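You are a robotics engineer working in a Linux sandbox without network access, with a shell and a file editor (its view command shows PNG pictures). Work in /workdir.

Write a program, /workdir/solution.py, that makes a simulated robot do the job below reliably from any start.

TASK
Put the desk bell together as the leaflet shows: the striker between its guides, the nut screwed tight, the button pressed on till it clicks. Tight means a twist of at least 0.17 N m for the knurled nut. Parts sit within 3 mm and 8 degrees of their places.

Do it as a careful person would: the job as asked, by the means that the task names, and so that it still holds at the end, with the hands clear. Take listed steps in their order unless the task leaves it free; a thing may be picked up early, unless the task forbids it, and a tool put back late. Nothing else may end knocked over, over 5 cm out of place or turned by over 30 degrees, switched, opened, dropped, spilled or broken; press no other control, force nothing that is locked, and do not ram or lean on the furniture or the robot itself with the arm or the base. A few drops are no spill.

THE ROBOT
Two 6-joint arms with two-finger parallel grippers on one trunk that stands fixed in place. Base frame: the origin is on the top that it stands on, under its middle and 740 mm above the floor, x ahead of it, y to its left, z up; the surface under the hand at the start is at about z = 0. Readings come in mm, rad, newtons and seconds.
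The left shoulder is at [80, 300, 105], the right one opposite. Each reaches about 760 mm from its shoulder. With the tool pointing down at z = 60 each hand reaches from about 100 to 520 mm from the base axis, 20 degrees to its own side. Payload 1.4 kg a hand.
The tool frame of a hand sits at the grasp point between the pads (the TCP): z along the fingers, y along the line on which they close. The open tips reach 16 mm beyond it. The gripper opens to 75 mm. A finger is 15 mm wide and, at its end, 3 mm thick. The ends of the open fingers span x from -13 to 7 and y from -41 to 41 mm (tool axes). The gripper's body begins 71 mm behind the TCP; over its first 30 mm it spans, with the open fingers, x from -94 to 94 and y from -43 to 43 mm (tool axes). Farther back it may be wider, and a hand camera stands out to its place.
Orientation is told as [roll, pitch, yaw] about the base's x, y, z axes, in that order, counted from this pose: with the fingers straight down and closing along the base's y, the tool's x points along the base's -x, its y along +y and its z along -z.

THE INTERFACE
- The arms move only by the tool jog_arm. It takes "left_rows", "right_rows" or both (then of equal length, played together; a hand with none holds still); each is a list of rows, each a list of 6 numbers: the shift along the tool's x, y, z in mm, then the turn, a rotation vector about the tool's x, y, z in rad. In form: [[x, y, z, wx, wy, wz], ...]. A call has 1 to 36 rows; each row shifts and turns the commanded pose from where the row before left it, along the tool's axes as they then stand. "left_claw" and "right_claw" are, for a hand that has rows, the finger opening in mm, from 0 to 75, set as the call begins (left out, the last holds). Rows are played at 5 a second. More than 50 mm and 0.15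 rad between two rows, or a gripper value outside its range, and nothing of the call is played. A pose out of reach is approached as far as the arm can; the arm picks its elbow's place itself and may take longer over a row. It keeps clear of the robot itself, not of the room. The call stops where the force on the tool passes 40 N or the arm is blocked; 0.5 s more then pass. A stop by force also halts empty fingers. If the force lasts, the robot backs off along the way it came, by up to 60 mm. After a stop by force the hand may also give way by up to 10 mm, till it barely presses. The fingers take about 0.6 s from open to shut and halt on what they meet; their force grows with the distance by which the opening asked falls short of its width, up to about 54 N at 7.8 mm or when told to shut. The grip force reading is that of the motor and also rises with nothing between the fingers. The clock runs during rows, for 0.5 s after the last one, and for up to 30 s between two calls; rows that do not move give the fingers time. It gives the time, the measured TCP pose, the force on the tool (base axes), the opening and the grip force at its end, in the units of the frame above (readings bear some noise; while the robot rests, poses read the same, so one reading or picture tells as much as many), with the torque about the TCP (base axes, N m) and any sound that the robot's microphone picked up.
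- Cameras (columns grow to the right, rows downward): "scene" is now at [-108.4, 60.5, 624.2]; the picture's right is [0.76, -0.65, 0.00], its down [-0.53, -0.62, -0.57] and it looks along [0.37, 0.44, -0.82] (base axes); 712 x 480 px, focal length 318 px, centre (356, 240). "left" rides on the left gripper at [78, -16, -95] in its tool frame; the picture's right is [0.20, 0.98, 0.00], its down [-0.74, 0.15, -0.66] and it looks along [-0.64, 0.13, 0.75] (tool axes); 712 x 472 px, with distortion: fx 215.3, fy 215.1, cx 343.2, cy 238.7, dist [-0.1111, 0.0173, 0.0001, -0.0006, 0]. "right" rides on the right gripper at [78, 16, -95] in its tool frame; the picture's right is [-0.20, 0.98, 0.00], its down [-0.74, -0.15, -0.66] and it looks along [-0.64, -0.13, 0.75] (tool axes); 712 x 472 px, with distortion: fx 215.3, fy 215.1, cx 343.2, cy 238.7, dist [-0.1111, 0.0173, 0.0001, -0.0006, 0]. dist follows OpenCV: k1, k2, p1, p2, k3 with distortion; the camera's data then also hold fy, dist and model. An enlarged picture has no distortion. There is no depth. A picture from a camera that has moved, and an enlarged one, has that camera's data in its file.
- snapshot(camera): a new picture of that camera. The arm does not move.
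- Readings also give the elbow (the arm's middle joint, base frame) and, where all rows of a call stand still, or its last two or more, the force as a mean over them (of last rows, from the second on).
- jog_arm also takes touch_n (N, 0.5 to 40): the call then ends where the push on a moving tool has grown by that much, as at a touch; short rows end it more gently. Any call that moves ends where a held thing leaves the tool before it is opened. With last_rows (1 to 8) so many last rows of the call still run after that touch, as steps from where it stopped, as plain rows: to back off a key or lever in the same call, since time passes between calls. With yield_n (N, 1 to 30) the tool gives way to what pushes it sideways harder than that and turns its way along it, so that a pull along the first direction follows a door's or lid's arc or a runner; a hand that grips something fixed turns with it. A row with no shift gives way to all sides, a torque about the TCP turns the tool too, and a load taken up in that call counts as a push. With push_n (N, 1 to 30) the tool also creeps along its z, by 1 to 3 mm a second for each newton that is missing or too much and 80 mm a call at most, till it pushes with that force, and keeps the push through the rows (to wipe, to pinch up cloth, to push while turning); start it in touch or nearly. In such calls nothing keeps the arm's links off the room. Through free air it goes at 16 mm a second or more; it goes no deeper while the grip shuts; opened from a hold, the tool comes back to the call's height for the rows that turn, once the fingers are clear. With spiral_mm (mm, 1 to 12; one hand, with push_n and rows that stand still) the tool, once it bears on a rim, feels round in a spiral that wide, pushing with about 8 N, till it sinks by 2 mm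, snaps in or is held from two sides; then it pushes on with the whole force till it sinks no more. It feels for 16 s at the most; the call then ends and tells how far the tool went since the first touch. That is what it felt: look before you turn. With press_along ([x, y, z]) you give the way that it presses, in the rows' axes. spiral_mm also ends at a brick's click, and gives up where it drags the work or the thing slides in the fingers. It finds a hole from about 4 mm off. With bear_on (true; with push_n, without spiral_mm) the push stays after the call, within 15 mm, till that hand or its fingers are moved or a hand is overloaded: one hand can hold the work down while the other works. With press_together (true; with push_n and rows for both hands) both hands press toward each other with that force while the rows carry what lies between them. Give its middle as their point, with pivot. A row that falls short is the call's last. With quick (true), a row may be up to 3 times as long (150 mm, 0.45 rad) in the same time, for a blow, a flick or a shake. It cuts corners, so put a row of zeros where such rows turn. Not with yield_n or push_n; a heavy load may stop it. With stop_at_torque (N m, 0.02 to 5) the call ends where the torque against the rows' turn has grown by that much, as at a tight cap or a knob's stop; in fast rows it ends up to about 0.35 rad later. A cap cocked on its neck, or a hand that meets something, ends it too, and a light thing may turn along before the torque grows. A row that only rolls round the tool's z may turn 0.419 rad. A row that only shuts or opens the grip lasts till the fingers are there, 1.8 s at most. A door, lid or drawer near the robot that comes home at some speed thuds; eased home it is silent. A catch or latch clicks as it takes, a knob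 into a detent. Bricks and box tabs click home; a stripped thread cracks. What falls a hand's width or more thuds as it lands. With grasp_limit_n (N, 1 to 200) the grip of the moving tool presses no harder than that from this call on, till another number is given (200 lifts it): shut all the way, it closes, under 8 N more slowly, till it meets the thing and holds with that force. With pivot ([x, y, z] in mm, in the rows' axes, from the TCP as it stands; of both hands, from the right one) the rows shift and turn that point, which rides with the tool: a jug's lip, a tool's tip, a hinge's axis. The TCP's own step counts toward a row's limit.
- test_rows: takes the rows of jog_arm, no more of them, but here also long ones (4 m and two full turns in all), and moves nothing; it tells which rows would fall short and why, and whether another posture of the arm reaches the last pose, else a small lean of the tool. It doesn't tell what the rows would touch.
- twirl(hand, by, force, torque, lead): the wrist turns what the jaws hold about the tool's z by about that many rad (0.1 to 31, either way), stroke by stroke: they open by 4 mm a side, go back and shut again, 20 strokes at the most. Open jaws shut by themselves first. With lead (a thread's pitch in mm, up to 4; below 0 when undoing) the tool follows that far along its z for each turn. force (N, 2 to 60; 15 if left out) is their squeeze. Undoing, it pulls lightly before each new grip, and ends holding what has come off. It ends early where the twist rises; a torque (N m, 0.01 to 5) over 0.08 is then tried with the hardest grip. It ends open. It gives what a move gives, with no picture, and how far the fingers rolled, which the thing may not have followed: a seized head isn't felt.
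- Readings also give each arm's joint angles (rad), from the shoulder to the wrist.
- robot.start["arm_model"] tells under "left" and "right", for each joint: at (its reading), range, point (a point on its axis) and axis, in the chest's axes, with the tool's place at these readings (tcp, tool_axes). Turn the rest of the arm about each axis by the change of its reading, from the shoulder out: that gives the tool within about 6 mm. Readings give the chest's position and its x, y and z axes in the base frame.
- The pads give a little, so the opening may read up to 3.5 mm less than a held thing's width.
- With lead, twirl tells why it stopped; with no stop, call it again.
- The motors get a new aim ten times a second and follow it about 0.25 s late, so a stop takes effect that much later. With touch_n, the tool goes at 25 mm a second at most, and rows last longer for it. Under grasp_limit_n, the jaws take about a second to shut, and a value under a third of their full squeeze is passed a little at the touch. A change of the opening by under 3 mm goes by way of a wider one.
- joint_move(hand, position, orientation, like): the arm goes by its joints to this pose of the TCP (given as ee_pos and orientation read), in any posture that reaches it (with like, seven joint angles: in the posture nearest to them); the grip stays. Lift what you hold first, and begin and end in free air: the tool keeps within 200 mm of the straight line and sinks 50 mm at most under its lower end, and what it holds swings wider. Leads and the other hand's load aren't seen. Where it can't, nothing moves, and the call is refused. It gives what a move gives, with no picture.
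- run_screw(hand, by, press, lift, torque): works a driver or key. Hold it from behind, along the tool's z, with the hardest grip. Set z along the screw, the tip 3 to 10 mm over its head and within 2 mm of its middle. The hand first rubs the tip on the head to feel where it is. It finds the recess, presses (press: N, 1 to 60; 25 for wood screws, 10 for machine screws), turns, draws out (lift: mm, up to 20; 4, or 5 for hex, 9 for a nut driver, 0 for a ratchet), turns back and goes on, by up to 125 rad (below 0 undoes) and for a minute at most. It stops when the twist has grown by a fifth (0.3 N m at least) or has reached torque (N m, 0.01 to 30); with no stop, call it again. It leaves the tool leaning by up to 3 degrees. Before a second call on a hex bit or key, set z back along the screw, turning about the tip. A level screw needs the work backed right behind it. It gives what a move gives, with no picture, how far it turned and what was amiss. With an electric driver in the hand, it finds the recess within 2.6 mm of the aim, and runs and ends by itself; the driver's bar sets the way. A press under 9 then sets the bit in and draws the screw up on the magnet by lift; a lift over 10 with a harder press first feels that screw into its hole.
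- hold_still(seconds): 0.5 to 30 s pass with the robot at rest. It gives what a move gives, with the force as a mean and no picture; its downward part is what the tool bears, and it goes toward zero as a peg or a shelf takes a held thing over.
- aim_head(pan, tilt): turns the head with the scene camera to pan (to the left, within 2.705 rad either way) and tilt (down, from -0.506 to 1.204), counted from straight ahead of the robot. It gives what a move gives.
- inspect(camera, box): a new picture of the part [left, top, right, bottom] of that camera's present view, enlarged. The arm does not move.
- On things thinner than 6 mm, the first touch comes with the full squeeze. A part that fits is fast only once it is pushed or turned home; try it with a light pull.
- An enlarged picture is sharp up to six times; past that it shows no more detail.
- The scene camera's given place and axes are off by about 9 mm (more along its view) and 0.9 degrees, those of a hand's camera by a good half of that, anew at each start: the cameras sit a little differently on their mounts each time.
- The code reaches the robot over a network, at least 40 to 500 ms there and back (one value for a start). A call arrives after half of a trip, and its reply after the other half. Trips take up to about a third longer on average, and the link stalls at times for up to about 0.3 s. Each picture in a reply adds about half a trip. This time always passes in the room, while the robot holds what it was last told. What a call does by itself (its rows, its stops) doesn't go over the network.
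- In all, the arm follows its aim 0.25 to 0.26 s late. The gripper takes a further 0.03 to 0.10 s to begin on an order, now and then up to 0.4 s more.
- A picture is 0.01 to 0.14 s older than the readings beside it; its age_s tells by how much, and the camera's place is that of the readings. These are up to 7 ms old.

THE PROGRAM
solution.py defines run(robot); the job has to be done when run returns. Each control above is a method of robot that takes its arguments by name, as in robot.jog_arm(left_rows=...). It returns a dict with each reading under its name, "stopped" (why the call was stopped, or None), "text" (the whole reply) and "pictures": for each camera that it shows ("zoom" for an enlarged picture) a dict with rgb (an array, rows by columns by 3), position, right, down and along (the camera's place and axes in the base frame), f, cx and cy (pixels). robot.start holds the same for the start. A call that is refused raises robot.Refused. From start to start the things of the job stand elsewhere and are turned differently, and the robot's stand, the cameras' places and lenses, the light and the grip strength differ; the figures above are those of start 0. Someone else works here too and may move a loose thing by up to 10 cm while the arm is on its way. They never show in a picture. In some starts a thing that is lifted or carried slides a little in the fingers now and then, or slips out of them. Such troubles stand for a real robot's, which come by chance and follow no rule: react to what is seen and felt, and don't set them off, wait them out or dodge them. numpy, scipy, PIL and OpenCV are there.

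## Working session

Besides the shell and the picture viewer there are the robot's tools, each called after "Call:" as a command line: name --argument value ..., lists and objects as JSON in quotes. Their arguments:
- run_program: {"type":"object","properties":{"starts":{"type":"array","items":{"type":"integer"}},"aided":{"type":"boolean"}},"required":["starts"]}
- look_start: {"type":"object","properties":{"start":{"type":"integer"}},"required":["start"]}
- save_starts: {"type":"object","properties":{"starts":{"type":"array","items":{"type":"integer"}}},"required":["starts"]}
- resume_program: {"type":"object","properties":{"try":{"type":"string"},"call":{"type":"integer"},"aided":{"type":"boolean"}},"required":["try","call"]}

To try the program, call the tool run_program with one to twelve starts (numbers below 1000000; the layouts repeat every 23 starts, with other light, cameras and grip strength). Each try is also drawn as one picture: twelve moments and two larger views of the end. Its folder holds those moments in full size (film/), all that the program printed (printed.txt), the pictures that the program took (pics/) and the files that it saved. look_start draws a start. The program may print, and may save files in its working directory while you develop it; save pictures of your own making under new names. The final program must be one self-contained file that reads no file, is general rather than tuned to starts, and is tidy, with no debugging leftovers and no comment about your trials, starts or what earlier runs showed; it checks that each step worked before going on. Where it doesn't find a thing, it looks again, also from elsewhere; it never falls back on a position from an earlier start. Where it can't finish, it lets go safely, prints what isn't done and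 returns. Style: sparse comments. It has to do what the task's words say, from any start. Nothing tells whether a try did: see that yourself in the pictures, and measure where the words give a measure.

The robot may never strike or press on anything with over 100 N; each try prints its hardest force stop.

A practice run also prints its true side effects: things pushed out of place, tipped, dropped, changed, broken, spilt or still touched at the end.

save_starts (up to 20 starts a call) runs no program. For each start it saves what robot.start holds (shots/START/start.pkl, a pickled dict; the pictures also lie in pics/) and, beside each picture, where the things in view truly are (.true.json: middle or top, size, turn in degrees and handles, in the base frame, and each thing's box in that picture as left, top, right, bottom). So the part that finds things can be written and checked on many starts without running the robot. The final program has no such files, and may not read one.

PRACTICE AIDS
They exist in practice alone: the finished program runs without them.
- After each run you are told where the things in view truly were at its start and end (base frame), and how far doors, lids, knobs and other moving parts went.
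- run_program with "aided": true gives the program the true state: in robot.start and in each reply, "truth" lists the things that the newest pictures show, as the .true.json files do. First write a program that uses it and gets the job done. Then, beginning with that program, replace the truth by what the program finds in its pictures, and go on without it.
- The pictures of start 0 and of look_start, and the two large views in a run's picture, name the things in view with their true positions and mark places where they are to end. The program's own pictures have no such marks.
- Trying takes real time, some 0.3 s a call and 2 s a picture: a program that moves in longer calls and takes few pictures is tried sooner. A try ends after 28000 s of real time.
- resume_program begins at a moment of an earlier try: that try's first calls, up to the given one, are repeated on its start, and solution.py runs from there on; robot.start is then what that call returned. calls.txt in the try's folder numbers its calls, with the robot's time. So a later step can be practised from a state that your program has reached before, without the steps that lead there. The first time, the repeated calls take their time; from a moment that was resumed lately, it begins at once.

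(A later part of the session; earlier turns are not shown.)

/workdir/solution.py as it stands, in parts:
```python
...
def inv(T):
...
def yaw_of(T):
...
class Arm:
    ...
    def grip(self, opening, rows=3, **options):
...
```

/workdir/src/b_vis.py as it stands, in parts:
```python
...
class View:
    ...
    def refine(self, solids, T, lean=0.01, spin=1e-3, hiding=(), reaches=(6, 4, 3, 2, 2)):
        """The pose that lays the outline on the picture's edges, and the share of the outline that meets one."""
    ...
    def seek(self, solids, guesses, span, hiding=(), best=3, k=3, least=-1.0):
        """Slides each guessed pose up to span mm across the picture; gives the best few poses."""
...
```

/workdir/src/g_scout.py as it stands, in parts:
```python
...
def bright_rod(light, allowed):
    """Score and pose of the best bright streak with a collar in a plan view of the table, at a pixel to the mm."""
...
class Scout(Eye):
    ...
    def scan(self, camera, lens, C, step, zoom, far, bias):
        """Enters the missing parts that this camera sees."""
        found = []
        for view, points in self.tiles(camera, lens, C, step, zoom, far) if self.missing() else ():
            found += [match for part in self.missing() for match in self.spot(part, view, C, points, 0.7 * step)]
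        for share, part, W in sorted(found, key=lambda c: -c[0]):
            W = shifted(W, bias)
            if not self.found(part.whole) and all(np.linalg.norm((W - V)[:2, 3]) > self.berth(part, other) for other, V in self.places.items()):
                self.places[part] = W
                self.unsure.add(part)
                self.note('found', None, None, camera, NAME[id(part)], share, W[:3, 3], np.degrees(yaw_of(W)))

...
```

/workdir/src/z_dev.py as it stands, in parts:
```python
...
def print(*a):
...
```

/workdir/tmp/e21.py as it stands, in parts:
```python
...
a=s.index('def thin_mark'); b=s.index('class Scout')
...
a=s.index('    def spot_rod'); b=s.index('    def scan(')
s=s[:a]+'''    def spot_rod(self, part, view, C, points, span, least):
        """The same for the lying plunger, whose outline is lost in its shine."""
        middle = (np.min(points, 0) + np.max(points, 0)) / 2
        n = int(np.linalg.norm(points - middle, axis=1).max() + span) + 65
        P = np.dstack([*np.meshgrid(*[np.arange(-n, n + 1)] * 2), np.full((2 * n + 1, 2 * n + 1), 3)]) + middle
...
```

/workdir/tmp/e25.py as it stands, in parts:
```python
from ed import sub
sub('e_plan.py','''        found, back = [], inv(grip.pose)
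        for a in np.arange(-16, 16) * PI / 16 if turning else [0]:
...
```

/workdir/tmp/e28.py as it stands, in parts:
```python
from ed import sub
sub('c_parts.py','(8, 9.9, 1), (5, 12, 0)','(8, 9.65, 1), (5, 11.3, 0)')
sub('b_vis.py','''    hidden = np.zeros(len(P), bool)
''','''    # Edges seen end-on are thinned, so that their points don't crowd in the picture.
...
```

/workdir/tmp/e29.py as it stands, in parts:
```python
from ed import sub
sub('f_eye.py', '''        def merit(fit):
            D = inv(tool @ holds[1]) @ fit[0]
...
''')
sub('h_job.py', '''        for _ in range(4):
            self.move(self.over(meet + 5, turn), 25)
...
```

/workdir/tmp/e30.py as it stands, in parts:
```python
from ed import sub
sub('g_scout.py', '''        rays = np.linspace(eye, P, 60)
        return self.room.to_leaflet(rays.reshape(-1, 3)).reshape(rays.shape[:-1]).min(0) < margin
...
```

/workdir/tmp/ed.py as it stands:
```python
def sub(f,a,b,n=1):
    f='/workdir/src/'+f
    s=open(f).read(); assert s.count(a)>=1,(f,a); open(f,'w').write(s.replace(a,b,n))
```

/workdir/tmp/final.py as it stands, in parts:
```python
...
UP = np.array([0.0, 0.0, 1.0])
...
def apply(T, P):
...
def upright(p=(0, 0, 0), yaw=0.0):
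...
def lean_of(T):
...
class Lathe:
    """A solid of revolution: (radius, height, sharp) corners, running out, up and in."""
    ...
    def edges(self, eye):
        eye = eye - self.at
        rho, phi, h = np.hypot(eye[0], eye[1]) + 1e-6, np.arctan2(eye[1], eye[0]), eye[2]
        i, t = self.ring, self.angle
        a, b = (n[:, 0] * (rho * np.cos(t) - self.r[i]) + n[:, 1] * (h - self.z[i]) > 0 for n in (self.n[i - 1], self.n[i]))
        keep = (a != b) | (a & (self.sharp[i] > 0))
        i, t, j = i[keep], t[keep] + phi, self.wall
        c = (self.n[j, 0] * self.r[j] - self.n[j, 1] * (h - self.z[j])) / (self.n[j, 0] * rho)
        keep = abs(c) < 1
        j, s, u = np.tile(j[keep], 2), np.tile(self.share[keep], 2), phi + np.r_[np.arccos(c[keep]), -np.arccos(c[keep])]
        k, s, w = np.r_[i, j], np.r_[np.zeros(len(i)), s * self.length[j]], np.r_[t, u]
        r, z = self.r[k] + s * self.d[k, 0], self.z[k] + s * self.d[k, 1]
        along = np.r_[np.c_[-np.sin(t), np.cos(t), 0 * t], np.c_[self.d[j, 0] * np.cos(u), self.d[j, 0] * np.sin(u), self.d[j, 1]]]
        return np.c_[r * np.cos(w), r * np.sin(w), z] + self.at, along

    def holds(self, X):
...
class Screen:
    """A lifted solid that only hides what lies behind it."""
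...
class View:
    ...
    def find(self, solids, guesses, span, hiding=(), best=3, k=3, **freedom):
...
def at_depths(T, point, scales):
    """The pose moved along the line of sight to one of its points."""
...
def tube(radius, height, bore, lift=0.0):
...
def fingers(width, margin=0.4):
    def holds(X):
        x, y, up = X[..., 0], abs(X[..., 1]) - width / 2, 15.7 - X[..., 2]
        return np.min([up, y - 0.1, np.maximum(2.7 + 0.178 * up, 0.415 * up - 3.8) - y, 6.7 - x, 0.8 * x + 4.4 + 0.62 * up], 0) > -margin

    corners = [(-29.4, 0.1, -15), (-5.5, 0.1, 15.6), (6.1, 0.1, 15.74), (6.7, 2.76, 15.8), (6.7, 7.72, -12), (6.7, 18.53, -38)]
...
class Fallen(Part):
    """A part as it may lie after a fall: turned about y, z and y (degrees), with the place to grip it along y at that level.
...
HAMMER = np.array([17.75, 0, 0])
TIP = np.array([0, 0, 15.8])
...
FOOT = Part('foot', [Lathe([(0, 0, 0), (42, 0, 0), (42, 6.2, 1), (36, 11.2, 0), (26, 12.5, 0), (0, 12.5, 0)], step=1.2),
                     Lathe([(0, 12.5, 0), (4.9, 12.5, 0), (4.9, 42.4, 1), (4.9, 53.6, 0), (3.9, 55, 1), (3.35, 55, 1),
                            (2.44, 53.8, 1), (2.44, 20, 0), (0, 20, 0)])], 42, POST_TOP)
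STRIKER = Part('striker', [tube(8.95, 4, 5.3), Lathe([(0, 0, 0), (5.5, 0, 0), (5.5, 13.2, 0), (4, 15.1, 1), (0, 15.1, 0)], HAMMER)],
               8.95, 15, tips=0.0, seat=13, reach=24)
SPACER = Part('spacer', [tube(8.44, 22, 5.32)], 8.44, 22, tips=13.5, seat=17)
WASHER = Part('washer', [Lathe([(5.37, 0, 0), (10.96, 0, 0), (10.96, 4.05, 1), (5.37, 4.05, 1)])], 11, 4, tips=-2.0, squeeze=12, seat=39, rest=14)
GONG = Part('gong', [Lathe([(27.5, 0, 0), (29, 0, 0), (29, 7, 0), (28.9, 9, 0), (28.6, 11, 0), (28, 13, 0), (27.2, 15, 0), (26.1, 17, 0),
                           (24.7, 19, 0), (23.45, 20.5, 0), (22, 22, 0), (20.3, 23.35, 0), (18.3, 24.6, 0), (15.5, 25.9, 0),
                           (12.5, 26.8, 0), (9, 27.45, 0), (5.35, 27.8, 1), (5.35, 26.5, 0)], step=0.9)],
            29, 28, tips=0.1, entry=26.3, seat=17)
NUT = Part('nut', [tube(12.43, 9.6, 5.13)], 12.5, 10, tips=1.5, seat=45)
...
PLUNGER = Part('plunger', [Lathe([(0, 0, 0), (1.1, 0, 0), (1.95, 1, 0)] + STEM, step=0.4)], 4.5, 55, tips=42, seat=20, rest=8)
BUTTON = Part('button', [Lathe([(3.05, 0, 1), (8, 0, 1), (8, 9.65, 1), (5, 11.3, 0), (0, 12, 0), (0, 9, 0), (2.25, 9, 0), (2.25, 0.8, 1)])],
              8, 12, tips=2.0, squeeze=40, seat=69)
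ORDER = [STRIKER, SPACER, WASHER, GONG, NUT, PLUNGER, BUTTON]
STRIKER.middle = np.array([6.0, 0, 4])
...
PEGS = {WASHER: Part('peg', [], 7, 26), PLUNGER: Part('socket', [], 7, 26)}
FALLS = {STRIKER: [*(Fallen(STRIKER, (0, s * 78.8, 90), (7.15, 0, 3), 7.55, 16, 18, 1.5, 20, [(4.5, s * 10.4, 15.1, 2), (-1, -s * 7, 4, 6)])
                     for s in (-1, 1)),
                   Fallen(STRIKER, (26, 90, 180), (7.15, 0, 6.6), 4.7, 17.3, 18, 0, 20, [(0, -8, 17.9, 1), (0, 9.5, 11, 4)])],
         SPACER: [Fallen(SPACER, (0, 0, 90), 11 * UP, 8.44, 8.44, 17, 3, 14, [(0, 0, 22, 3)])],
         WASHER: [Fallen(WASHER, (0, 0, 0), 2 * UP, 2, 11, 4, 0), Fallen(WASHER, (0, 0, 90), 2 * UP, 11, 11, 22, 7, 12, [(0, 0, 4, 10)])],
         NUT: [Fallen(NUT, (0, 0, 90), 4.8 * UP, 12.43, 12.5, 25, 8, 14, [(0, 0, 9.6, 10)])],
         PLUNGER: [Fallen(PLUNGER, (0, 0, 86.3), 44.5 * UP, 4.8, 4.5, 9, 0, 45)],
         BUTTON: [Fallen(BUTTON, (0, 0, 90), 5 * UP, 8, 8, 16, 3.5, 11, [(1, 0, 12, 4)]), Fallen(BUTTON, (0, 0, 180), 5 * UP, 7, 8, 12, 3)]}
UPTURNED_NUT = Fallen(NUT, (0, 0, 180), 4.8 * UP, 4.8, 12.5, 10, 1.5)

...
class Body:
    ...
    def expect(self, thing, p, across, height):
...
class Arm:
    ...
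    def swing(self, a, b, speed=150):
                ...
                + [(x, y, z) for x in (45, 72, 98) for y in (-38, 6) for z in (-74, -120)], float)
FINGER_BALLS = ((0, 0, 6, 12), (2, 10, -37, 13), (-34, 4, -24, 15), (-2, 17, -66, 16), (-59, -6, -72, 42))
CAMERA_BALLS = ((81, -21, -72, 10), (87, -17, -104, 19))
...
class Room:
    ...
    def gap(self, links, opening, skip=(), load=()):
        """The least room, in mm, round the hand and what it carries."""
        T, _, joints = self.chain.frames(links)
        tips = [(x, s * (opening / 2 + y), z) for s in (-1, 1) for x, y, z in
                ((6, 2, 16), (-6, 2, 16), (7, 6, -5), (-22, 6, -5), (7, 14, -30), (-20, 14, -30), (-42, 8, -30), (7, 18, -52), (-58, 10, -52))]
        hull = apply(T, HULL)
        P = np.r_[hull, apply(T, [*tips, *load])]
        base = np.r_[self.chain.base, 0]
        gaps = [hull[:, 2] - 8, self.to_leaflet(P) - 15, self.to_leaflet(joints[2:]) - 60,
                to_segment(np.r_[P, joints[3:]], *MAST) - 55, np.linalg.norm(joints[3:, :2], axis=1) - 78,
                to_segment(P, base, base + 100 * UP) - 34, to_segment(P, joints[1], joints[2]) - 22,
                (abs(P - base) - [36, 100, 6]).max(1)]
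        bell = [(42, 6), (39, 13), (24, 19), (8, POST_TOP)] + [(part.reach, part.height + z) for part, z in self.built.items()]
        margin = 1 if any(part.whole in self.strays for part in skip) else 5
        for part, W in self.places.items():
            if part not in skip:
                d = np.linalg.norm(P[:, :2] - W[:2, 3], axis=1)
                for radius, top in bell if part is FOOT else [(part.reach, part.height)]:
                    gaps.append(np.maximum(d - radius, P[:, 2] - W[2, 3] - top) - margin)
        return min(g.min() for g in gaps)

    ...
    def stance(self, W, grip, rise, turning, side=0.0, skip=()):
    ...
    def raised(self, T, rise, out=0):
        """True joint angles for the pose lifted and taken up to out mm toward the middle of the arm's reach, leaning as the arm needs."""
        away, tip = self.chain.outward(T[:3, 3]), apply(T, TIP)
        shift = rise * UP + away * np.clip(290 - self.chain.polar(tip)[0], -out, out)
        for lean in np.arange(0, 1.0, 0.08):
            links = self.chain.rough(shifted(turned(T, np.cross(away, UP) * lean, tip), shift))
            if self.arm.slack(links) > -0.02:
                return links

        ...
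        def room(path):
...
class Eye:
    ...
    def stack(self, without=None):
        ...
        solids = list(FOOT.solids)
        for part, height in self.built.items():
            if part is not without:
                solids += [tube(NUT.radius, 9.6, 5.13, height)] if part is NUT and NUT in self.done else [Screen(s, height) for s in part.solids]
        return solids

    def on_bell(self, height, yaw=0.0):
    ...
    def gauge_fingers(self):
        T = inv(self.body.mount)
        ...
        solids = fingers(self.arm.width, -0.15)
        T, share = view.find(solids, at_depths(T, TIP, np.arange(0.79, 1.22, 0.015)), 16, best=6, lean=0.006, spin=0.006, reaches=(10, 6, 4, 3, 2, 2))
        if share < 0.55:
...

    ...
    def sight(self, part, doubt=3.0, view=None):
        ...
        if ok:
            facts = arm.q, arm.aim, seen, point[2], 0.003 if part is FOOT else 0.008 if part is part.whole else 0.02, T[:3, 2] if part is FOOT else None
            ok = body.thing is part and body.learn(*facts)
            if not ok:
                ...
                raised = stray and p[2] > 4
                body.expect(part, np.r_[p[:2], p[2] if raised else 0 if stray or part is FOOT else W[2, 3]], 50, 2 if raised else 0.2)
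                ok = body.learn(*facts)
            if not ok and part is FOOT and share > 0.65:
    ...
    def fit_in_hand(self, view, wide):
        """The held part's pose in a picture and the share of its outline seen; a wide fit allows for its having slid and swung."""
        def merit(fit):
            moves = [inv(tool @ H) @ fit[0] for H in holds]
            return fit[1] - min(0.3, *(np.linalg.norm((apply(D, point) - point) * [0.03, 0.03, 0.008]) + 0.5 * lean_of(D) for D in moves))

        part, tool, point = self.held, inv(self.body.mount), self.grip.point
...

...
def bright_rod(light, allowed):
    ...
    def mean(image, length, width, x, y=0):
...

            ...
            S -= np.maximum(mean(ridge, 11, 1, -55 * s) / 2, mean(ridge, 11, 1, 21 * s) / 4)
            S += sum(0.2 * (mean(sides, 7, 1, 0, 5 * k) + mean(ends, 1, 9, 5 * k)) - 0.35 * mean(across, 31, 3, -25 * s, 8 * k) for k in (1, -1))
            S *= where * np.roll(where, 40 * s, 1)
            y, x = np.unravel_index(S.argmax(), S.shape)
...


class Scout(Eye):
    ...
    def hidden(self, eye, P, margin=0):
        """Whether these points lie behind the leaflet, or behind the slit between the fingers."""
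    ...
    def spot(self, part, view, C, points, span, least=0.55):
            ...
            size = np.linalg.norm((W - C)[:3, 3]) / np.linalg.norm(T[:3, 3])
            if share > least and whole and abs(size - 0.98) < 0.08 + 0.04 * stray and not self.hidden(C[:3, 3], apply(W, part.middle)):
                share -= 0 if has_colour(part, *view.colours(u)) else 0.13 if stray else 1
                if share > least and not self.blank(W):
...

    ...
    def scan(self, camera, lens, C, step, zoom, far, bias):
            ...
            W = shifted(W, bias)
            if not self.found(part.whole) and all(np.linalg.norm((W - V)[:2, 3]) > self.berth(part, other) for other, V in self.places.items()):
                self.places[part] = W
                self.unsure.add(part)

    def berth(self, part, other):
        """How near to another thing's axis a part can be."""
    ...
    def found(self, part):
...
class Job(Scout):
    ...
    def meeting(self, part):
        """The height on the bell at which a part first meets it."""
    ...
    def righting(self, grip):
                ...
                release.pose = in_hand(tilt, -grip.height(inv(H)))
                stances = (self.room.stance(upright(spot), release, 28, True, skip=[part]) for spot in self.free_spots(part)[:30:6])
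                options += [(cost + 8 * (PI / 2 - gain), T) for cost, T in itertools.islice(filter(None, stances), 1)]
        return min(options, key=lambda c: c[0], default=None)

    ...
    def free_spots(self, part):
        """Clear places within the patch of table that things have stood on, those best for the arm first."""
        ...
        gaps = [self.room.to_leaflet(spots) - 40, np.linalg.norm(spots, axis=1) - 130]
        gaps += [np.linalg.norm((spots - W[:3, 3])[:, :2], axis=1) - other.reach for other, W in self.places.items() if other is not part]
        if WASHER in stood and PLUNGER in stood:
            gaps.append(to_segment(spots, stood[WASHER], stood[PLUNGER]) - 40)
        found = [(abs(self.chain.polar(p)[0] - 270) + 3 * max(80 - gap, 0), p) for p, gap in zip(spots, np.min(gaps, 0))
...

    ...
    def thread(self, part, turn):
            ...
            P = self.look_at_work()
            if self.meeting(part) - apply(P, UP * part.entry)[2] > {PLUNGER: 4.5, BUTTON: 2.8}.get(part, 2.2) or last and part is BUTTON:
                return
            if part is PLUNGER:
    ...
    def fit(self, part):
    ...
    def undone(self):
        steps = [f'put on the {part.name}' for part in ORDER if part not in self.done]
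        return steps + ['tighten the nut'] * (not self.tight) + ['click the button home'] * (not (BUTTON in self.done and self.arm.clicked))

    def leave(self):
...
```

```bash
cd /workdir && cat > tmp/e31.py <<'EOF'
from ed import sub
sub('b_vis.py', '''        along = np.r_[np.c_[-np.sin(t), np.cos(t), 0 * t], np.c_[self.d[j, 0] * np.cos(u), self.d[j, 0] * np.sin(u), self.d[j, 1]]]
''', '''        along = np.r_[np.c_[-np.sin(t), np.cos(t), 0 * t],
                      np.c_[self.d[j, 0] * np.cos(u), self.d[j, 0] * np.sin(u), self.d[j, 1]]]
''')
sub('c_parts.py', '''        return np.min([up, y - 0.1, np.maximum(2.7 + 0.178 * up, 0.415 * up - 3.8) - y, 6.7 - x, 0.8 * x + 4.4 + 0.62 * up], 0) > -margin
''', '''        thick = np.maximum(2.7 + 0.178 * up, 0.415 * up - 3.8)
        return np.min([up, y - 0.1, thick - y, 6.7 - x, 0.8 * x + 4.4 + 0.62 * up], 0) > -margin
''')
sub('c_parts.py', '''[tube(8.95, 4, 5.3), Lathe([(0, 0, 0), (5.5, 0, 0), (5.5, 13.2, 0), (4, 15.1, 1), (0, 15.1, 0)], HAMMER)],
''', '''[tube(8.95, 4, 5.3),
                           Lathe([(0, 0, 0), (5.5, 0, 0), (5.5, 13.2, 0), (4, 15.1, 1), (0, 15.1, 0)], HAMMER)],
''')
sub('c_parts.py', '''(5.37, 4.05, 1)])], 11, 4, tips''', '''(5.37, 4.05, 1)])],
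              11, 4, tips''')
sub('c_parts.py', '''(28, 13, 0), (27.2, 15, 0), (26.1, 17, 0),
                           (24.7, 19, 0), (23.45, 20.5, 0), (22, 22, 0), (20.3, 23.35, 0), (18.3, 24.6, 0), (15.5, 25.9, 0),
                           (12.5, 26.8, 0), ''', '''(28, 13, 0), (27.2, 15, 0),
                            (26.1, 17, 0), (24.7, 19, 0), (23.45, 20.5, 0), (22, 22, 0), (20.3, 23.35, 0), (18.3, 24.6, 0),
                            (15.5, 25.9, 0), (12.5, 26.8, 0), ''')
sub('c_parts.py', '''(0, 12, 0), (0, 9, 0), (2.25, 9, 0), (2.25, 0.8, 1)])],
              8, 12, tips''', '''(0, 12, 0),
                                (0, 9, 0), (2.25, 9, 0), (2.25, 0.8, 1)])],
              8, 12, tips''')
sub('c_parts.py', '''7.55, 16, 18, 1.5, 20, [(4.5, s * 10.4, 15.1, 2), (-1, -s * 7, 4, 6)])
                     for s in (-1, 1)),''', '''7.55, 16, 18, 1.5, 20,
                            [(4.5, s * 10.4, 15.1, 2), (-1, -s * 7, 4, 6)]) for s in (-1, 1)),''')
sub('c_parts.py', '''2, 11, 4, 0), Fallen(WASHER''', '''2, 11, 4, 0),
                  Fallen(WASHER''')
sub('c_parts.py', '''[(1, 0, 12, 4)]), Fallen(BUTTON''', '''[(1, 0, 12, 4)]),
                  Fallen(BUTTON''')
sub('e_plan.py', '''        tips = [(x, s * (opening / 2 + y), z) for s in (-1, 1) for x, y, z in
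                ((6, 2, 16), (-6, 2, 16), (7, 6, -5), (-22, 6, -5), (7, 14, -30), (-20, 14, -30), (-42, 8, -30), (7, 18, -52), (-58, 10, -52))]
''', '''        tips = [(x, s * (opening / 2 + y), z) for s in (-1, 1) for x, y, z in FINGER]
''')
sub('e_plan.py', '''FINGER_BALLS = ''', '''FINGER = ((6, 2, 16), (-6, 2, 16), (7, 6, -5), (-22, 6, -5), (7, 14, -30), (-20, 14, -30), (-42, 8, -30),
          (7, 18, -52), (-58, 10, -52))
FINGER_BALLS = ''')
sub('e_plan.py', '''"""True joint angles for the pose lifted and taken up to out mm toward the middle of the arm's reach, leaning as the arm needs."""''',
 '''"""True joint angles for the pose, lifted, taken up to out mm toward mid-reach and leant as the arm needs."""''')
sub('f_eye.py', '''            if part is not without:
                solids += [tube(NUT.radius, 9.6, 5.13, height)] if part is NUT and NUT in self.done else [Screen(s, height) for s in part.solids]
''', '''            if part is not without:
                fast = part is NUT and NUT in self.done
                solids += [tube(NUT.radius, 9.6, 5.13, height)] if fast else [Screen(s, height) for s in part.solids]
''')
sub('f_eye.py', '''        T, share = view.find(solids, at_depths(T, TIP, np.arange(0.79, 1.22, 0.015)), 16, best=6,''', '''        guesses = at_depths(T, TIP, np.arange(0.79, 1.22, 0.015))
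        T, share = view.find(solids, guesses, 16, best=6,''')
sub('f_eye.py', '''            facts = arm.q, arm.aim, seen, point[2], 0.003 if part is FOOT else 0.008 if part is part.whole else 0.02, T[:3, 2] if part is FOOT else None
''', '''            depth_error = 0.003 if part is FOOT else 0.008 if part is part.whole else 0.02
            facts = arm.q, arm.aim, seen, point[2], depth_error, T[:3, 2] if part is FOOT else None
''')
sub('f_eye.py', '''                body.expect(part, np.r_[p[:2], p[2] if raised else 0 if stray or part is FOOT else W[2, 3]], 50, 2 if raised else 0.2)
''', '''                level = p[2] if raised else 0 if stray or part is FOOT else W[2, 3]
                body.expect(part, np.r_[p[:2], level], 50, 2 if raised else 0.2)
''')
sub('f_eye.py', '''"""The held part's pose in a picture and the share of its outline seen; a wide fit allows for its having slid and swung."""''',
 '''"""The held part's pose in a picture and the share of its outline seen; a wide fit allows for a slide and a swing."""''')
sub('f_eye.py', '''            return fit[1] - min(0.3, *(np.linalg.norm((apply(D, point) - point) * [0.03, 0.03, 0.008]) + 0.5 * lean_of(D) for D in moves))
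''', '''            costs = [np.linalg.norm((apply(D, point) - point) * [0.03, 0.03, 0.008]) + 0.5 * lean_of(D) for D in moves]
            return fit[1] - min(0.3, *costs)
''')
sub('g_scout.py', '''            S += sum(0.2 * (mean(sides, 7, 1, 0, 5 * k) + mean(ends, 1, 9, 5 * k)) - 0.35 * mean(across, 31, 3, -25 * s, 8 * k) for k in (1, -1))
''', '''            for k in (1, -1):
                S += 0.2 * (mean(sides, 7, 1, 0, 5 * k) + mean(ends, 1, 9, 5 * k)) - 0.35 * mean(across, 31, 3, -25 * s, 8 * k)
''')
sub('g_scout.py', '''            if share > least and whole and abs(size - 0.98) < 0.08 + 0.04 * stray and not self.hidden(C[:3, 3], apply(W, part.middle)):
''', '''            sized = abs(size - 0.98) < 0.08 + 0.04 * stray
            if share > least and whole and sized and not self.hidden(C[:3, 3], apply(W, part.middle)):
''')
sub('g_scout.py', '''            if not self.found(part.whole) and all(np.linalg.norm((W - V)[:2, 3]) > self.berth(part, other) for other, V in self.places.items()):
''', '''            apart = all(np.linalg.norm((W - V)[:2, 3]) > self.berth(part, other) for other, V in self.places.items())
            if apart and not self.found(part.whole):
''')
sub('h_job.py', '''                stances = (self.room.stance(upright(spot), release, 28, True, skip=[part]) for spot in self.free_spots(part)[:30:6])
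''', '''                spots = self.free_spots(part)[:30:6]
                stances = (self.room.stance(upright(spot), release, 28, True, skip=[part]) for spot in spots)
''')
sub('h_job.py', '''        gaps += [np.linalg.norm((spots - W[:3, 3])[:, :2], axis=1) - other.reach for other, W in self.places.items() if other is not part]
''', '''        gaps += [np.linalg.norm((spots - W[:3, 3])[:, :2], axis=1) - other.reach
                 for other, W in self.places.items() if other is not part]
''')
sub('h_job.py', '''            if self.meeting(part) - apply(P, UP * part.entry)[2] > {PLUNGER: 4.5, BUTTON: 2.8}.get(part, 2.2) or last and part is BUTTON:
''', '''            sunk = self.meeting(part) - apply(P, UP * part.entry)[2]
            if sunk > {PLUNGER: 4.5, BUTTON: 2.8}.get(part, 2.2) or last and part is BUTTON:
''')
sub('h_job.py', '''        return steps + ['tighten the nut'] * (not self.tight) + ['click the button home'] * (not (BUTTON in self.done and self.arm.clicked))
''', '''        clicked = BUTTON in self.done and self.arm.clicked
        return steps + ['tighten the nut'] * (not self.tight) + ['click the button home'] * (not clicked)
''')
EOF
./py tmp/e31.py && python mkfinal.py tmp/final.py && awk 'length>128{print FNR": "$0}' tmp/final.py; cat > tmp/unused.py <<'EOF'
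import ast,re,collections
src=open('/workdir/tmp/final.py').read(); t=ast.parse(src)
words=collections.Counter(re.findall(r'[A-Za-z_]\w*',src))
for n in ast.walk(t):
    if isinstance(n,(ast.FunctionDef,ast.ClassDef)) and words[n.name]<2: print('unused def',n.name)
    if isinstance(n,ast.FunctionDef):
        st={x.id for x in ast.walk(n) if isinstance(x,ast.Name) and isinstance(x.ctx,ast.Store)}|{a.arg for a in n.args.args}
        ld={x.id for x in ast.walk(n) if isinstance(x,ast.Name) and isinstance(x.ctx,ast.Load)}
        for v in st-ld-{'_','self'}: print('unused var',n.name,v)
    if isinstance(n,ast.Attribute) and isinstance(n.ctx,ast.Store) and not any(isinstance(m,ast.Attribute) and m.attr==n.attr and isinstance(m.ctx,ast.Load) for m in ast.walk(t)): print('unused attr',n.attr)
for n in t.body:
    if isinstance(n,ast.Assign):
        for x in n.targets:
            if isinstance(x,ast.Name) and words[x.id]<2: print('unused const',x.id)
EOF
python tmp/unused.py; grep -n "#" tmp/final.py
```

```text
1928 lines; longest 130
366:         inner, outer = (np.log(np.median(np.r_[self.rgb[m], [[99, 99, 99]]], 0) + 8) for m in (masks[0] > 0, masks[2] > masks[1]))
832:             grip.part, grip.pose, grip.point = self.part.whole, self.pose @ self.part.pose, apply(inv(self.part.pose), self.point)
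1152:         fits = [view.refine(part.solids, T, **freedom) for T in view.seek(part.solids, guesses, 2.5 + wide, hiding, 3 + 5 * wide)]
1308:         score, W = bright_rod(np.log(cv2.remap(light, u, None, cv2.INTER_LINEAR, borderMode=cv2.BORDER_REPLICATE) + 0.5), allowed)
unused var edges eye
unused var edges eye
unused var scan share
262:    # Edges seen end-on are thinned, so that their points don't crowd in the picture.
402:# Shapes in mm, each standing on z = 0 with its axis along z.
1295:                    # On its head the button fits the upright outline too; only its bore tells them apart.
```

```bash
cd /workdir && cat > tmp/e32.py <<'EOF'
from ed import sub
sub('b_vis.py', '''        inner, outer = (np.log(np.median(np.r_[self.rgb[m], [[99, 99, 99]]], 0) + 8) for m in (masks[0] > 0, masks[2] > masks[1]))
''', '''        regions = masks[0] > 0, masks[2] > masks[1]
        inner, outer = (np.log(np.median(np.r_[self.rgb[m], [[99, 99, 99]]], 0) + 8) for m in regions)
''')
sub('e_plan.py', '''            grip.part, grip.pose, grip.point = self.part.whole, self.pose @ self.part.pose, apply(inv(self.part.pose), self.point)
            grip.level = grip
''', '''            grip.part, grip.pose, grip.level = self.part.whole, self.pose @ self.part.pose, grip
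            grip.point = apply(inv(self.part.pose), self.point)
''')
sub('f_eye.py', '''        fits = [view.refine(part.solids, T, **freedom) for T in view.seek(part.solids, guesses, 2.5 + wide, hiding, 3 + 5 * wide)]
''', '''        likely = view.seek(part.solids, guesses, 2.5 + wide, hiding, 3 + 5 * wide)
        fits = [view.refine(part.solids, T, **freedom) for T in likely]
''')
sub('g_scout.py', '''        score, W = bright_rod(np.log(cv2.remap(light, u, None, cv2.INTER_LINEAR, borderMode=cv2.BORDER_REPLICATE) + 0.5), allowed)
''', '''        plan = cv2.remap(light, u, None, cv2.INTER_LINEAR, borderMode=cv2.BORDER_REPLICATE)
        score, W = bright_rod(np.log(plan + 0.5), allowed)
''')
sub('g_scout.py', '''        for share, part, W in sorted(found, key=lambda c: -c[0]):
''', '''        for _, part, W in sorted(found, key=lambda c: -c[0]):
''')
sub('g_scout.py', "NAME[id(part)], share, W[:3, 3], np.degrees(yaw_of(W)))", "NAME[id(part)], _, W[:3, 3], np.degrees(yaw_of(W)))")
EOF
./py tmp/e32.py && python mkfinal.py && cp solution.py tmp/final_v1.py && python -c "import solution" && tail -40 solution.py
```

```text
1931 lines; longest 128
            self.put_on(part)
        self.check_seat(part)
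        self.done.append(part)

    def work(self):
        if not self.gauged:
            self.persist(self.search_with_head)
            self.calibrate()
            self.attempt(self.search_with_hand, ORDER)
        for part in ORDER[len(self.done):]:
            self.persist(self.fit, part)
            if part is NUT:
                self.persist(self.screw)
        if not self.arm.clicked:
            self.persist(self.press_home)

    def undone(self):
        steps = [f'put on the {part.name}' for part in ORDER if part not in self.done]
        clicked = BUTTON in self.done and self.arm.clicked
        return steps + ['tighten the nut'] * (not self.tight) + ['click the button home'] * (not clicked)

    def leave(self):
        """Sets down what the hand still holds and takes the hand clear."""
        part = self.held
        for spot in [self.taken[part.whole]] * (part.rest > 0) + self.free_spots(part)[:40:8] if part else ():
            if self.held:
                self.attempt(self.set_down, upright(spot, yaw_of(self.arm.tool @ self.hold)))
        if not self.held:
            self.attempt(self.travel, self.station(self.chain.polar(self.arm.tool[:3, 3])[1], 230))


def run(robot):
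    job = Job(robot)
    try:
        job.work()
    except Exception as why:
        print(f'Stopped: {why}. Still to do: {", ".join(job.undone())}.')
    else:
        print('The bell is together: nut tight, button clicked home.')
    job.leave()
```

Call:
run_program --starts '[460,461,462,463,464,465,466,467,468,469,471,493]'

```text
start 460: the program ran to its end; ended at 795 s after 511 calls; force stops 0; side effects: none; picture: runs/072_start460/film.png
truly, at the start (base frame, mm): bell foot middle [376.0, 316.0, 28.0], turned -31.0 degrees; bell striker middle [333.0, 417.0, 8.0], turned 178.0 degrees; bell spacer middle [422.0, 439.0, 11.0], turned 176.0 degrees; fibre washer middle [515.0, 464.0, 16.0], turned -131.0 degrees; bell gong middle [199.0, 180.0, 14.0], turned 120.0 degrees; bell plunger middle [581.0, 539.0, 36.0], turned -131.0 degrees; knurled nut middle [257.0, 392.0, 5.0], turned -163.0 degrees; bell button middle [155.0, 297.0, 6.0], turned 129.0 degrees; bell leaflet middle [563.0, 111.0, 133.0], turned -135.0 degrees; bell parts board middle [548.0, 502.0, 13.0], turned -131.0 degrees
truly, at the end (base frame, mm): bell foot middle [379.0, 317.0, 28.0], turned -32.0 degrees; bell striker middle [385.0, 313.0, 20.0], turned -37.0 degrees; bell spacer middle [379.0, 318.0, 28.0], turned -135.0 degrees; fibre washer middle [379.0, 317.0, 41.0], turned 45.0 degrees; bell gong middle [379.0, 317.0, 31.0], turned 159.0 degrees; bell plunger middle [379.0, 317.0, 48.0], turned 141.0 degrees; knurled nut middle [379.0, 317.0, 50.0], turned -114.0 degrees; bell button middle [379.0, 317.0, 75.0], turned -146.0 degrees; bell leaflet middle [563.0, 111.0, 133.0], turned -135.0 degrees; bell parts board middle [548.0, 502.0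, 13.0], turned -131.0 degrees
The bell is together: nut tight, button clicked home.

start 461: the program ran to its end; ended at 726 s after 492 calls; force stops 0; side effects: none; picture: runs/072_start461/film.png
truly, at the start (base frame, mm): bell foot middle [280.0, 373.0, 28.0], turned -81.0 degrees; bell striker middle [419.0, 412.0, 8.0], turned 60.0 degrees; bell spacer middle [530.0, 391.0, 11.0], turned -171.0 degrees; fibre washer middle [490.0, 491.0, 16.0], turned -152.0 degrees; bell gong middle [242.0, 221.0, 14.0], turned 153.0 degrees; bell plunger middle [578.0, 538.0, 36.0], turned -152.0 degrees; knurled nut middle [311.0, 278.0, 5.0], turned -50.0 degrees; bell button middle [144.0, 317.0, 6.0], turned -152.0 degrees; bell parts board middle [534.0, 515.0, 13.0], turned -152.0 degrees
truly, at the end (base frame, mm): bell foot middle [279.0, 372.0, 28.0], turned -84.0 degrees; bell striker middle [280.0, 365.0, 20.0], turned -89.0 degrees; bell gong middle [279.0, 373.0, 31.0], turned -110.0 degrees; bell plunger middle [279.0, 372.0, 48.0], turned -86.0 degrees; knurled nut middle [279.0, 372.0, 50.0], turned 40.0 degrees; bell button middle [279.0, 372.0, 75.0], turned -76.0 degrees; bell parts board middle [535.0, 516.0, 13.0], turned -152.0 degrees; bell leaflet middle [606.0, 225.0, 133.0], turned -130.0 degrees
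The bell is together: nut tight, button clicked home.

start 462: the program ran to its end; ended at 863 s after 577 calls; force stops 0; side effects: none; picture: runs/072_start462/film.png
truly, at the start (base frame, mm): bell foot middle [413.0, 333.0, 28.0], turned 160.0 degrees; bell striker middle [418.0, 502.0, 8.0], turned -34.0 degrees; bell spacer middle [273.0, 352.0, 11.0], turned 157.0 degrees; bell gong middle [307.0, 270.0, 14.0], turned -77.0 degrees; bell plunger middle [581.0, 480.0, 36.0], turned -155.0 degrees; knurled nut middle [230.0, 397.0, 5.0], turned -108.0 degrees; bell button middle [128.0, 243.0, 6.0], turned -107.0 degrees; bell parts board middle [536.0, 460.0, 13.0], turned -155.0 degrees
truly, at the end (base frame, mm): bell foot middle [411.0, 335.0, 28.0], turned 149.0 degrees; bell striker middle [405.0, 338.0, 20.0], turned 142.0 degrees; bell spacer middle [411.0, 335.0, 28.0], turned 94.0 degrees; bell gong middle [412.0, 335.0, 31.0], turned -90.0 degrees; bell plunger middle [411.0, 334.0, 48.0], turned -96.0 degrees; knurled nut middle [411.0, 335.0, 49.0], turned -17.0 degrees; bell button middle [411.0, 334.0, 75.0], turned 166.0 degrees; bell parts board middle [535.0, 459.0, 13.0], turned -155.0 degrees; bell leaflet middle [563.0, 134.0, 133.0], turned -130.0 degrees
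The bell is together: nut tight, button clicked home.

start 463: the program ran to its end; ended at 856 s after 548 calls; force stops 0; side effects: none; picture: runs/072_start463/film.png
truly, at the start (base frame, mm): bell foot middle [350.0, 391.0, 28.0], turned -56.0 degrees; bell striker middle [315.0, 533.0, 8.0], turned -163.0 degrees; bell spacer middle [429.0, 475.0, 11.0], turned 80.0 degrees; fibre washer middle [512.0, 432.0, 16.0], turned -124.0 degrees; bell gong middle [239.0, 451.0, 14.0], turned 44.0 degrees; bell plunger middle [568.0, 514.0, 36.0], turned -124.0 degrees; knurled nut middle [269.0, 256.0, 5.0], turned -170.0 degrees; bell button middle [171.0, 179.0, 6.0], turned 106.0 degrees; bell parts board middle [540.0, 473.0, 13.0], turned -124.0 degrees
truly, at the end (base frame, mm): bell foot middle [349.0, 392.0, 28.0], turned -63.0 degrees; bell gong middle [350.0, 392.0, 31.0], turned 168.0 degrees; bell plunger middle [349.0, 392.0, 48.0], turned -57.0 degrees; knurled nut middle [349.0, 392.0, 50.0], turned -64.0 degrees; bell button middle [349.0, 392.0, 75.0], turned 54.0 degrees; bell leaflet middle [587.0, 264.0, 133.0], turned -129.0 degrees; bell parts board middle [540.0, 474.0, 13.0], turned -124.0 degrees
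The bell is together: nut tight, button clicked home.

start 464: the program ran to its end; ended at 784 s after 552 calls; force stops 0; side effects: none; picture: runs/072_start464/film.png
truly, at the start (base frame, mm): bell foot middle [406.0, 314.0, 28.0], turned 146.0 degrees; bell striker middle [445.0, 419.0, 8.0], turned -57.0 degrees; bell spacer middle [330.0, 610.0, 11.0], turned 2.0 degrees; bell gong middle [266.0, 244.0, 14.0], turned -13.0 degrees; knurled nut middle [224.0, 367.0, 5.0], turned 73.0 degrees; bell button middle [109.0, 219.0, 6.0], turned 23.0 degrees; bell leaflet middle [631.0, 203.0, 133.0], turned -133.0 degrees; bell parts board middle [557.0, 476.0, 13.0], turned -118.0 degrees
truly, at the end (base frame, mm): bell foot middle [461.0, 258.0, 28.0], turned 140.0 degrees; bell striker middle [455.0, 263.0, 20.0], turned 135.0 degrees; bell spacer middle [461.0, 258.0, 28.0], turned 175.0 degrees; bell gong middle [461.0, 258.0, 31.0], turned -63.0 degrees; knurled nut middle [461.0, 258.0, 50.0], turned 93.0 degrees; bell button middle [461.0, 258.0, 75.0], turned 123.0 degrees; bell leaflet middle [631.0, 203.0, 133.0], turned -133.0 degrees; bell parts board middle [560.0, 478.0, 13.0], turned -119.0 degrees
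The bell is together: nut tight, button clicked home.

start 465: the program ran to its end; ended at 663 s after 461 calls; force stops 0; side effects: none; picture: runs/072_start465/film.png
truly, at the start (base frame, mm): bell foot middle [257.0, 363.0, 28.0], turned -12.0 degrees; bell striker middle [418.0, 524.0, 8.0], turned 160.0 degrees; bell spacer middle [468.0, 331.0, 11.0], turned -111.0 degrees; fibre washer middle [541.0, 447.0, 16.0], turned -112.0 degrees; bell gong middle [394.0, 283.0, 14.0], turned -27.0 degrees; bell plunger middle [578.0, 539.0, 36.0], turned -112.0 degrees; knurled nut middle [209.0, 231.0, 5.0], turned -144.0 degrees; bell button middle [137.0, 335.0, 6.0], turned 11.0 degrees; bell parts board middle [559.0, 494.0, 13.0], turned -112.0 degrees
truly, at the end (base frame, mm): bell foot middle [256.0, 364.0, 28.0], turned -14.0 degrees; bell striker middle [264.0, 361.0, 20.0], turned -15.0 degrees; bell gong middle [257.0, 363.0, 31.0], turned 84.0 degrees; bell plunger middle [256.0, 363.0, 48.0], turned 180.0 degrees; knurled nut middle [256.0, 364.0, 50.0], turned -50.0 degrees; bell button middle [256.0, 364.0, 75.0], turned 75.0 degrees; bell parts board middle [558.0, 493.0, 13.0], turned -111.0 degrees; bell leaflet middle [607.0, 212.0, 133.0], turned -121.0 degrees
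The bell is together: nut tight, button clicked home.

start 466: the program ran to its end; ended at 642 s after 466 calls; force stops 0; side effects: none; picture: runs/072_start466/film.png
truly, at the start (base frame, mm): bell foot middle [262.0, 364.0, 28.0], turned 149.0 degrees; bell striker middle [441.0, 408.0, 8.0], turned 125.0 degrees; bell spacer middle [336.0, 428.0, 11.0], turned -52.0 degrees; fibre washer middle [478.0, 504.0, 16.0], turned -102.0 degrees; bell gong middle [416.0, 307.0, 14.0], turned 150.0 degrees; bell plunger middle [500.0, 601.0, 36.0], turned -102.0 degrees; knurled nut middle [300.0, 237.0, 5.0], turned -137.0 degrees; bell button middle [154.0, 204.0, 6.0], turned -72.0 degrees; bell leaflet middle [553.0, 121.0, 133.0], turned -132.0 degrees; bell parts board middle [488.0, 553.0, 13.0], turned -102.0 degrees
truly, at the end (base frame, mm): bell foot middle [260.0, 364.0, 28.0], turned 148.0 degrees; bell striker middle [254.0, 368.0, 20.0], turned 146.0 degrees; bell spacer middle [261.0, 364.0, 28.0], turned -154.0 degrees; fibre washer middle [261.0, 365.0, 41.0], turned 162.0 degrees; bell gong middle [261.0, 364.0, 31.0], turned 67.0 degrees; bell plunger middle [260.0, 364.0, 48.0], turned 170.0 degrees; knurled nut middle [260.0, 364.0, 50.0], turned 138.0 degrees; bell button middle [261.0, 364.0, 75.0], turned -150.0 degrees; bell parts board middle [489.0, 553.0, 13.0], turned -103.0 degrees; bell leaflet middle [553.0, 121.0, 133.0], turned -132.0 degrees
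The bell is together: nut tight, button clicked home.

start 467: the program ran to its end; ended at 644 s after 462 calls; force stops 0; side effects: none; picture: runs/072_start467/film.png
truly, at the start (base frame, mm): bell foot middle [290.0, 346.0, 28.0], turned -85.0 degrees; bell striker middle [271.0, 460.0, 8.0], turned 160.0 degrees; bell spacer middle [484.0, 540.0, 11.0], turned -20.0 degrees; fibre washer middle [441.0, 347.0, 16.0], turned -118.0 degrees; bell gong middle [238.0, 207.0, 14.0], turned 8.0 degrees; bell plunger middle [488.0, 434.0, 36.0], turned -118.0 degrees; knurled nut middle [171.0, 108.0, 5.0], turned -104.0 degrees; bell button middle [162.0, 189.0, 6.0], turned -135.0 degrees; bell parts board middle [464.0, 391.0, 13.0], turned -118.0 degrees; bell leaflet middle [490.0, 101.0, 133.0], turned -125.0 degrees
truly, at the end (base frame, mm): bell foot middle [289.0, 346.0, 28.0], turned -87.0 degrees; bell striker middle [289.0, 338.0, 20.0], turned -89.0 degrees; bell spacer middle [290.0, 345.0, 28.0], turned -136.0 degrees; fibre washer middle [289.0, 346.0, 41.0], turned -54.0 degrees; bell gong middle [289.0, 346.0, 31.0], turned 115.0 degrees; bell plunger middle [289.0, 346.0, 48.0], turned -35.0 degrees; knurled nut middle [289.0, 346.0, 50.0], turned -152.0 degrees; bell button middle [289.0, 346.0, 75.0], turned -33.0 degrees; bell parts board middle [465.0, 391.0, 13.0], turned -118.0 degrees; bell leaflet middle [490.0, 101.0, 133.0], turned -125.0 degrees
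The bell is together: nut tight, button clicked home.

start 468: the program ran to its end; ended at 416 s after 324 calls; force stops 0; side effects: bell foot is still touched; picture: runs/072_start468/film.png
truly, at the start (base frame, mm): bell foot middle [221.0, 127.0, 28.0], turned 98.0 degrees; bell striker middle [299.0, 369.0, 8.0], turned 177.0 degrees; bell spacer middle [363.0, 449.0, 11.0], turned -25.0 degrees; fibre washer middle [310.0, 279.0, 16.0], turned -153.0 degrees; bell gong middle [148.0, 241.0, 14.0], turned 55.0 degrees; bell plunger middle [398.0, 325.0, 36.0], turned -153.0 degrees; knurled nut middle [115.0, 70.0, 5.0], turned 23.0 degrees; bell button middle [-8.0, 249.0, 6.0], turned -35.0 degrees; bell parts board middle [354.0, 302.0, 13.0], turned -153.0 degrees; bell leaflet middle [357.0, -45.0, 133.0], turned -147.0 degrees
truly, at the end (base frame, mm): bell foot middle [275.0, 399.0, 166.0], turned -154.0 degrees; bell striker middle [270.0, 397.0, 157.0], turned -151.0 degrees; bell spacer middle [363.0, 449.0, 11.0], turned -25.0 degrees; fibre washer middle [310.0, 279.0, 16.0], turned -153.0 degrees; bell gong middle [148.0, 241.0, 14.0], turned 55.0 degrees; bell plunger middle [398.0, 325.0, 36.0], turned -153.0 degrees; knurled nut middle [115.0, 70.0, 5.0], turned 23.0 degrees; bell button middle [-8.0, 249.0, 6.0], turned -35.0 degrees; bell parts board middle [354.0, 302.0, 13.0], turned -153.0 degrees; bell leaflet middle [357.0, -45.0, 133.0], turned -147.0 degrees
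Stopped: the foot is not to be found. Still to do: put on the striker, put on the spacer, put on the washer, put on the gong, put on the nut, put on the plunger, put on the button, tighten the nut, click the button home.

start 469: the program ran to its end; ended at 888 s after 553 calls; force stops 0; side effects: none; picture: runs/072_start469/film.png
truly, at the start (base frame, mm): bell foot middle [200.0, 138.0, 28.0], turned 132.0 degrees; bell spacer middle [318.0, 335.0, 11.0], turned -152.0 degrees; fibre washer middle [384.0, 278.0, 16.0], turned -132.0 degrees; bell gong middle [287.0, 236.0, 14.0], turned -117.0 degrees; bell plunger middle [450.0, 352.0, 36.0], turned -132.0 degrees; knurled nut middle [147.0, 216.0, 5.0], turned -34.0 degrees; bell button middle [107.0, 28.0, 6.0], turned 168.0 degrees; bell parts board middle [417.0, 315.0, 13.0], turned -132.0 degrees; bell leaflet middle [368.0, -33.0, 133.0], turned -138.0 degrees
truly, at the end (base frame, mm): bell foot middle [210.0, 121.0, 28.0], turned 131.0 degrees; bell spacer middle [210.0, 122.0, 28.0], turned -124.0 degrees; fibre washer middle [210.0, 121.0, 41.0], turned -94.0 degrees; bell gong middle [209.0, 121.0, 31.0], turned -69.0 degrees; bell plunger middle [210.0, 121.0, 48.0], turned 83.0 degrees; knurled nut middle [210.0, 121.0, 50.0], turned 167.0 degrees; bell button middle [210.0, 121.0, 75.0], turned -69.0 degrees; bell leaflet middle [368.0, -33.0, 133.0], turned -138.0 degrees; bell parts board middle [419.0, 316.0, 13.0], turned -132.0 degrees
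The bell is together: nut tight, button clicked home.

start 471: the program ran to its end; ended at 751 s after 470 calls; force stops 0; side effects: none; picture: runs/072_start471/film.png
truly, at the start (base frame, mm): bell foot middle [421.0, 333.0, 28.0], turned -166.0 degrees; bell striker middle [278.0, 403.0, 8.0], turned -177.0 degrees; bell spacer middle [422.0, 522.0, 11.0], turned -174.0 degrees; bell gong middle [289.0, 193.0, 14.0], turned 55.0 degrees; bell plunger middle [625.0, 449.0, 36.0], turned -168.0 degrees; knurled nut middle [212.0, 389.0, 5.0], turned -33.0 degrees; bell button middle [166.0, 196.0, 6.0], turned -71.0 degrees; bell leaflet middle [470.0, 96.0, 133.0], turned -129.0 degrees; bell parts board middle [577.0, 440.0, 13.0], turned -168.0 degrees
truly, at the end (base frame, mm): bell foot middle [383.0, 252.0, 28.0], turned -167.0 degrees; bell striker middle [377.0, 250.0, 20.0], turned -166.0 degrees; bell spacer middle [384.0, 252.0, 28.0], turned 16.0 degrees; bell gong middle [384.0, 252.0, 31.0], turned -39.0 degrees; bell plunger middle [383.0, 252.0, 48.0], turned -121.0 degrees; knurled nut middle [383.0, 252.0, 50.0], turned 166.0 degrees; bell button middle [383.0, 252.0, 75.0], turned -163.0 degrees; bell leaflet middle [470.0, 96.0, 133.0], turned -129.0 degrees; bell parts board middle [575.0, 439.0, 13.0], turned -168.0 degrees
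The bell is together: nut tight, button clicked home.

start 493: the program ran to its end; ended at 727 s after 576 calls; force stops 0; side effects: none; picture: runs/072_start493/film.png
truly, at the start (base frame, mm): bell foot middle [235.0, 174.0, 28.0], turned -118.0 degrees; bell striker middle [172.0, 316.0, 8.0], turned -123.0 degrees; bell spacer middle [140.0, 221.0, 11.0], turned 76.0 degrees; fibre washer middle [412.0, 274.0, 16.0], turned -108.0 degrees; bell gong middle [170.0, 70.0, 14.0], turned -14.0 degrees; bell plunger middle [442.0, 368.0, 36.0], turned -108.0 degrees; knurled nut middle [80.0, 136.0, 5.0], turned 11.0 degrees; bell button middle [23.0, 166.0, 6.0], turned -121.0 degrees; bell parts board middle [427.0, 321.0, 13.0], turned -108.0 degrees; bell leaflet middle [445.0, 30.0, 133.0], turned -123.0 degrees
truly, at the end (base frame, mm): bell foot middle [234.0, 174.0, 28.0], turned -120.0 degrees; fibre washer middle [235.0, 174.0, 41.0], turned -84.0 degrees; bell gong middle [235.0, 174.0, 31.0], turned -93.0 degrees; bell plunger middle [234.0, 174.0, 48.0], turned -78.0 degrees; knurled nut middle [234.0, 174.0, 50.0], turned 110.0 degrees; bell button middle [234.0, 174.0, 75.0], turned -174.0 degrees; bell leaflet middle [445.0, 30.0, 133.0], turned -123.0 degrees; bell parts board middle [428.0, 322.0, 13.0], turned -108.0 degrees
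The bell is together: nut tight, button clicked home.
```

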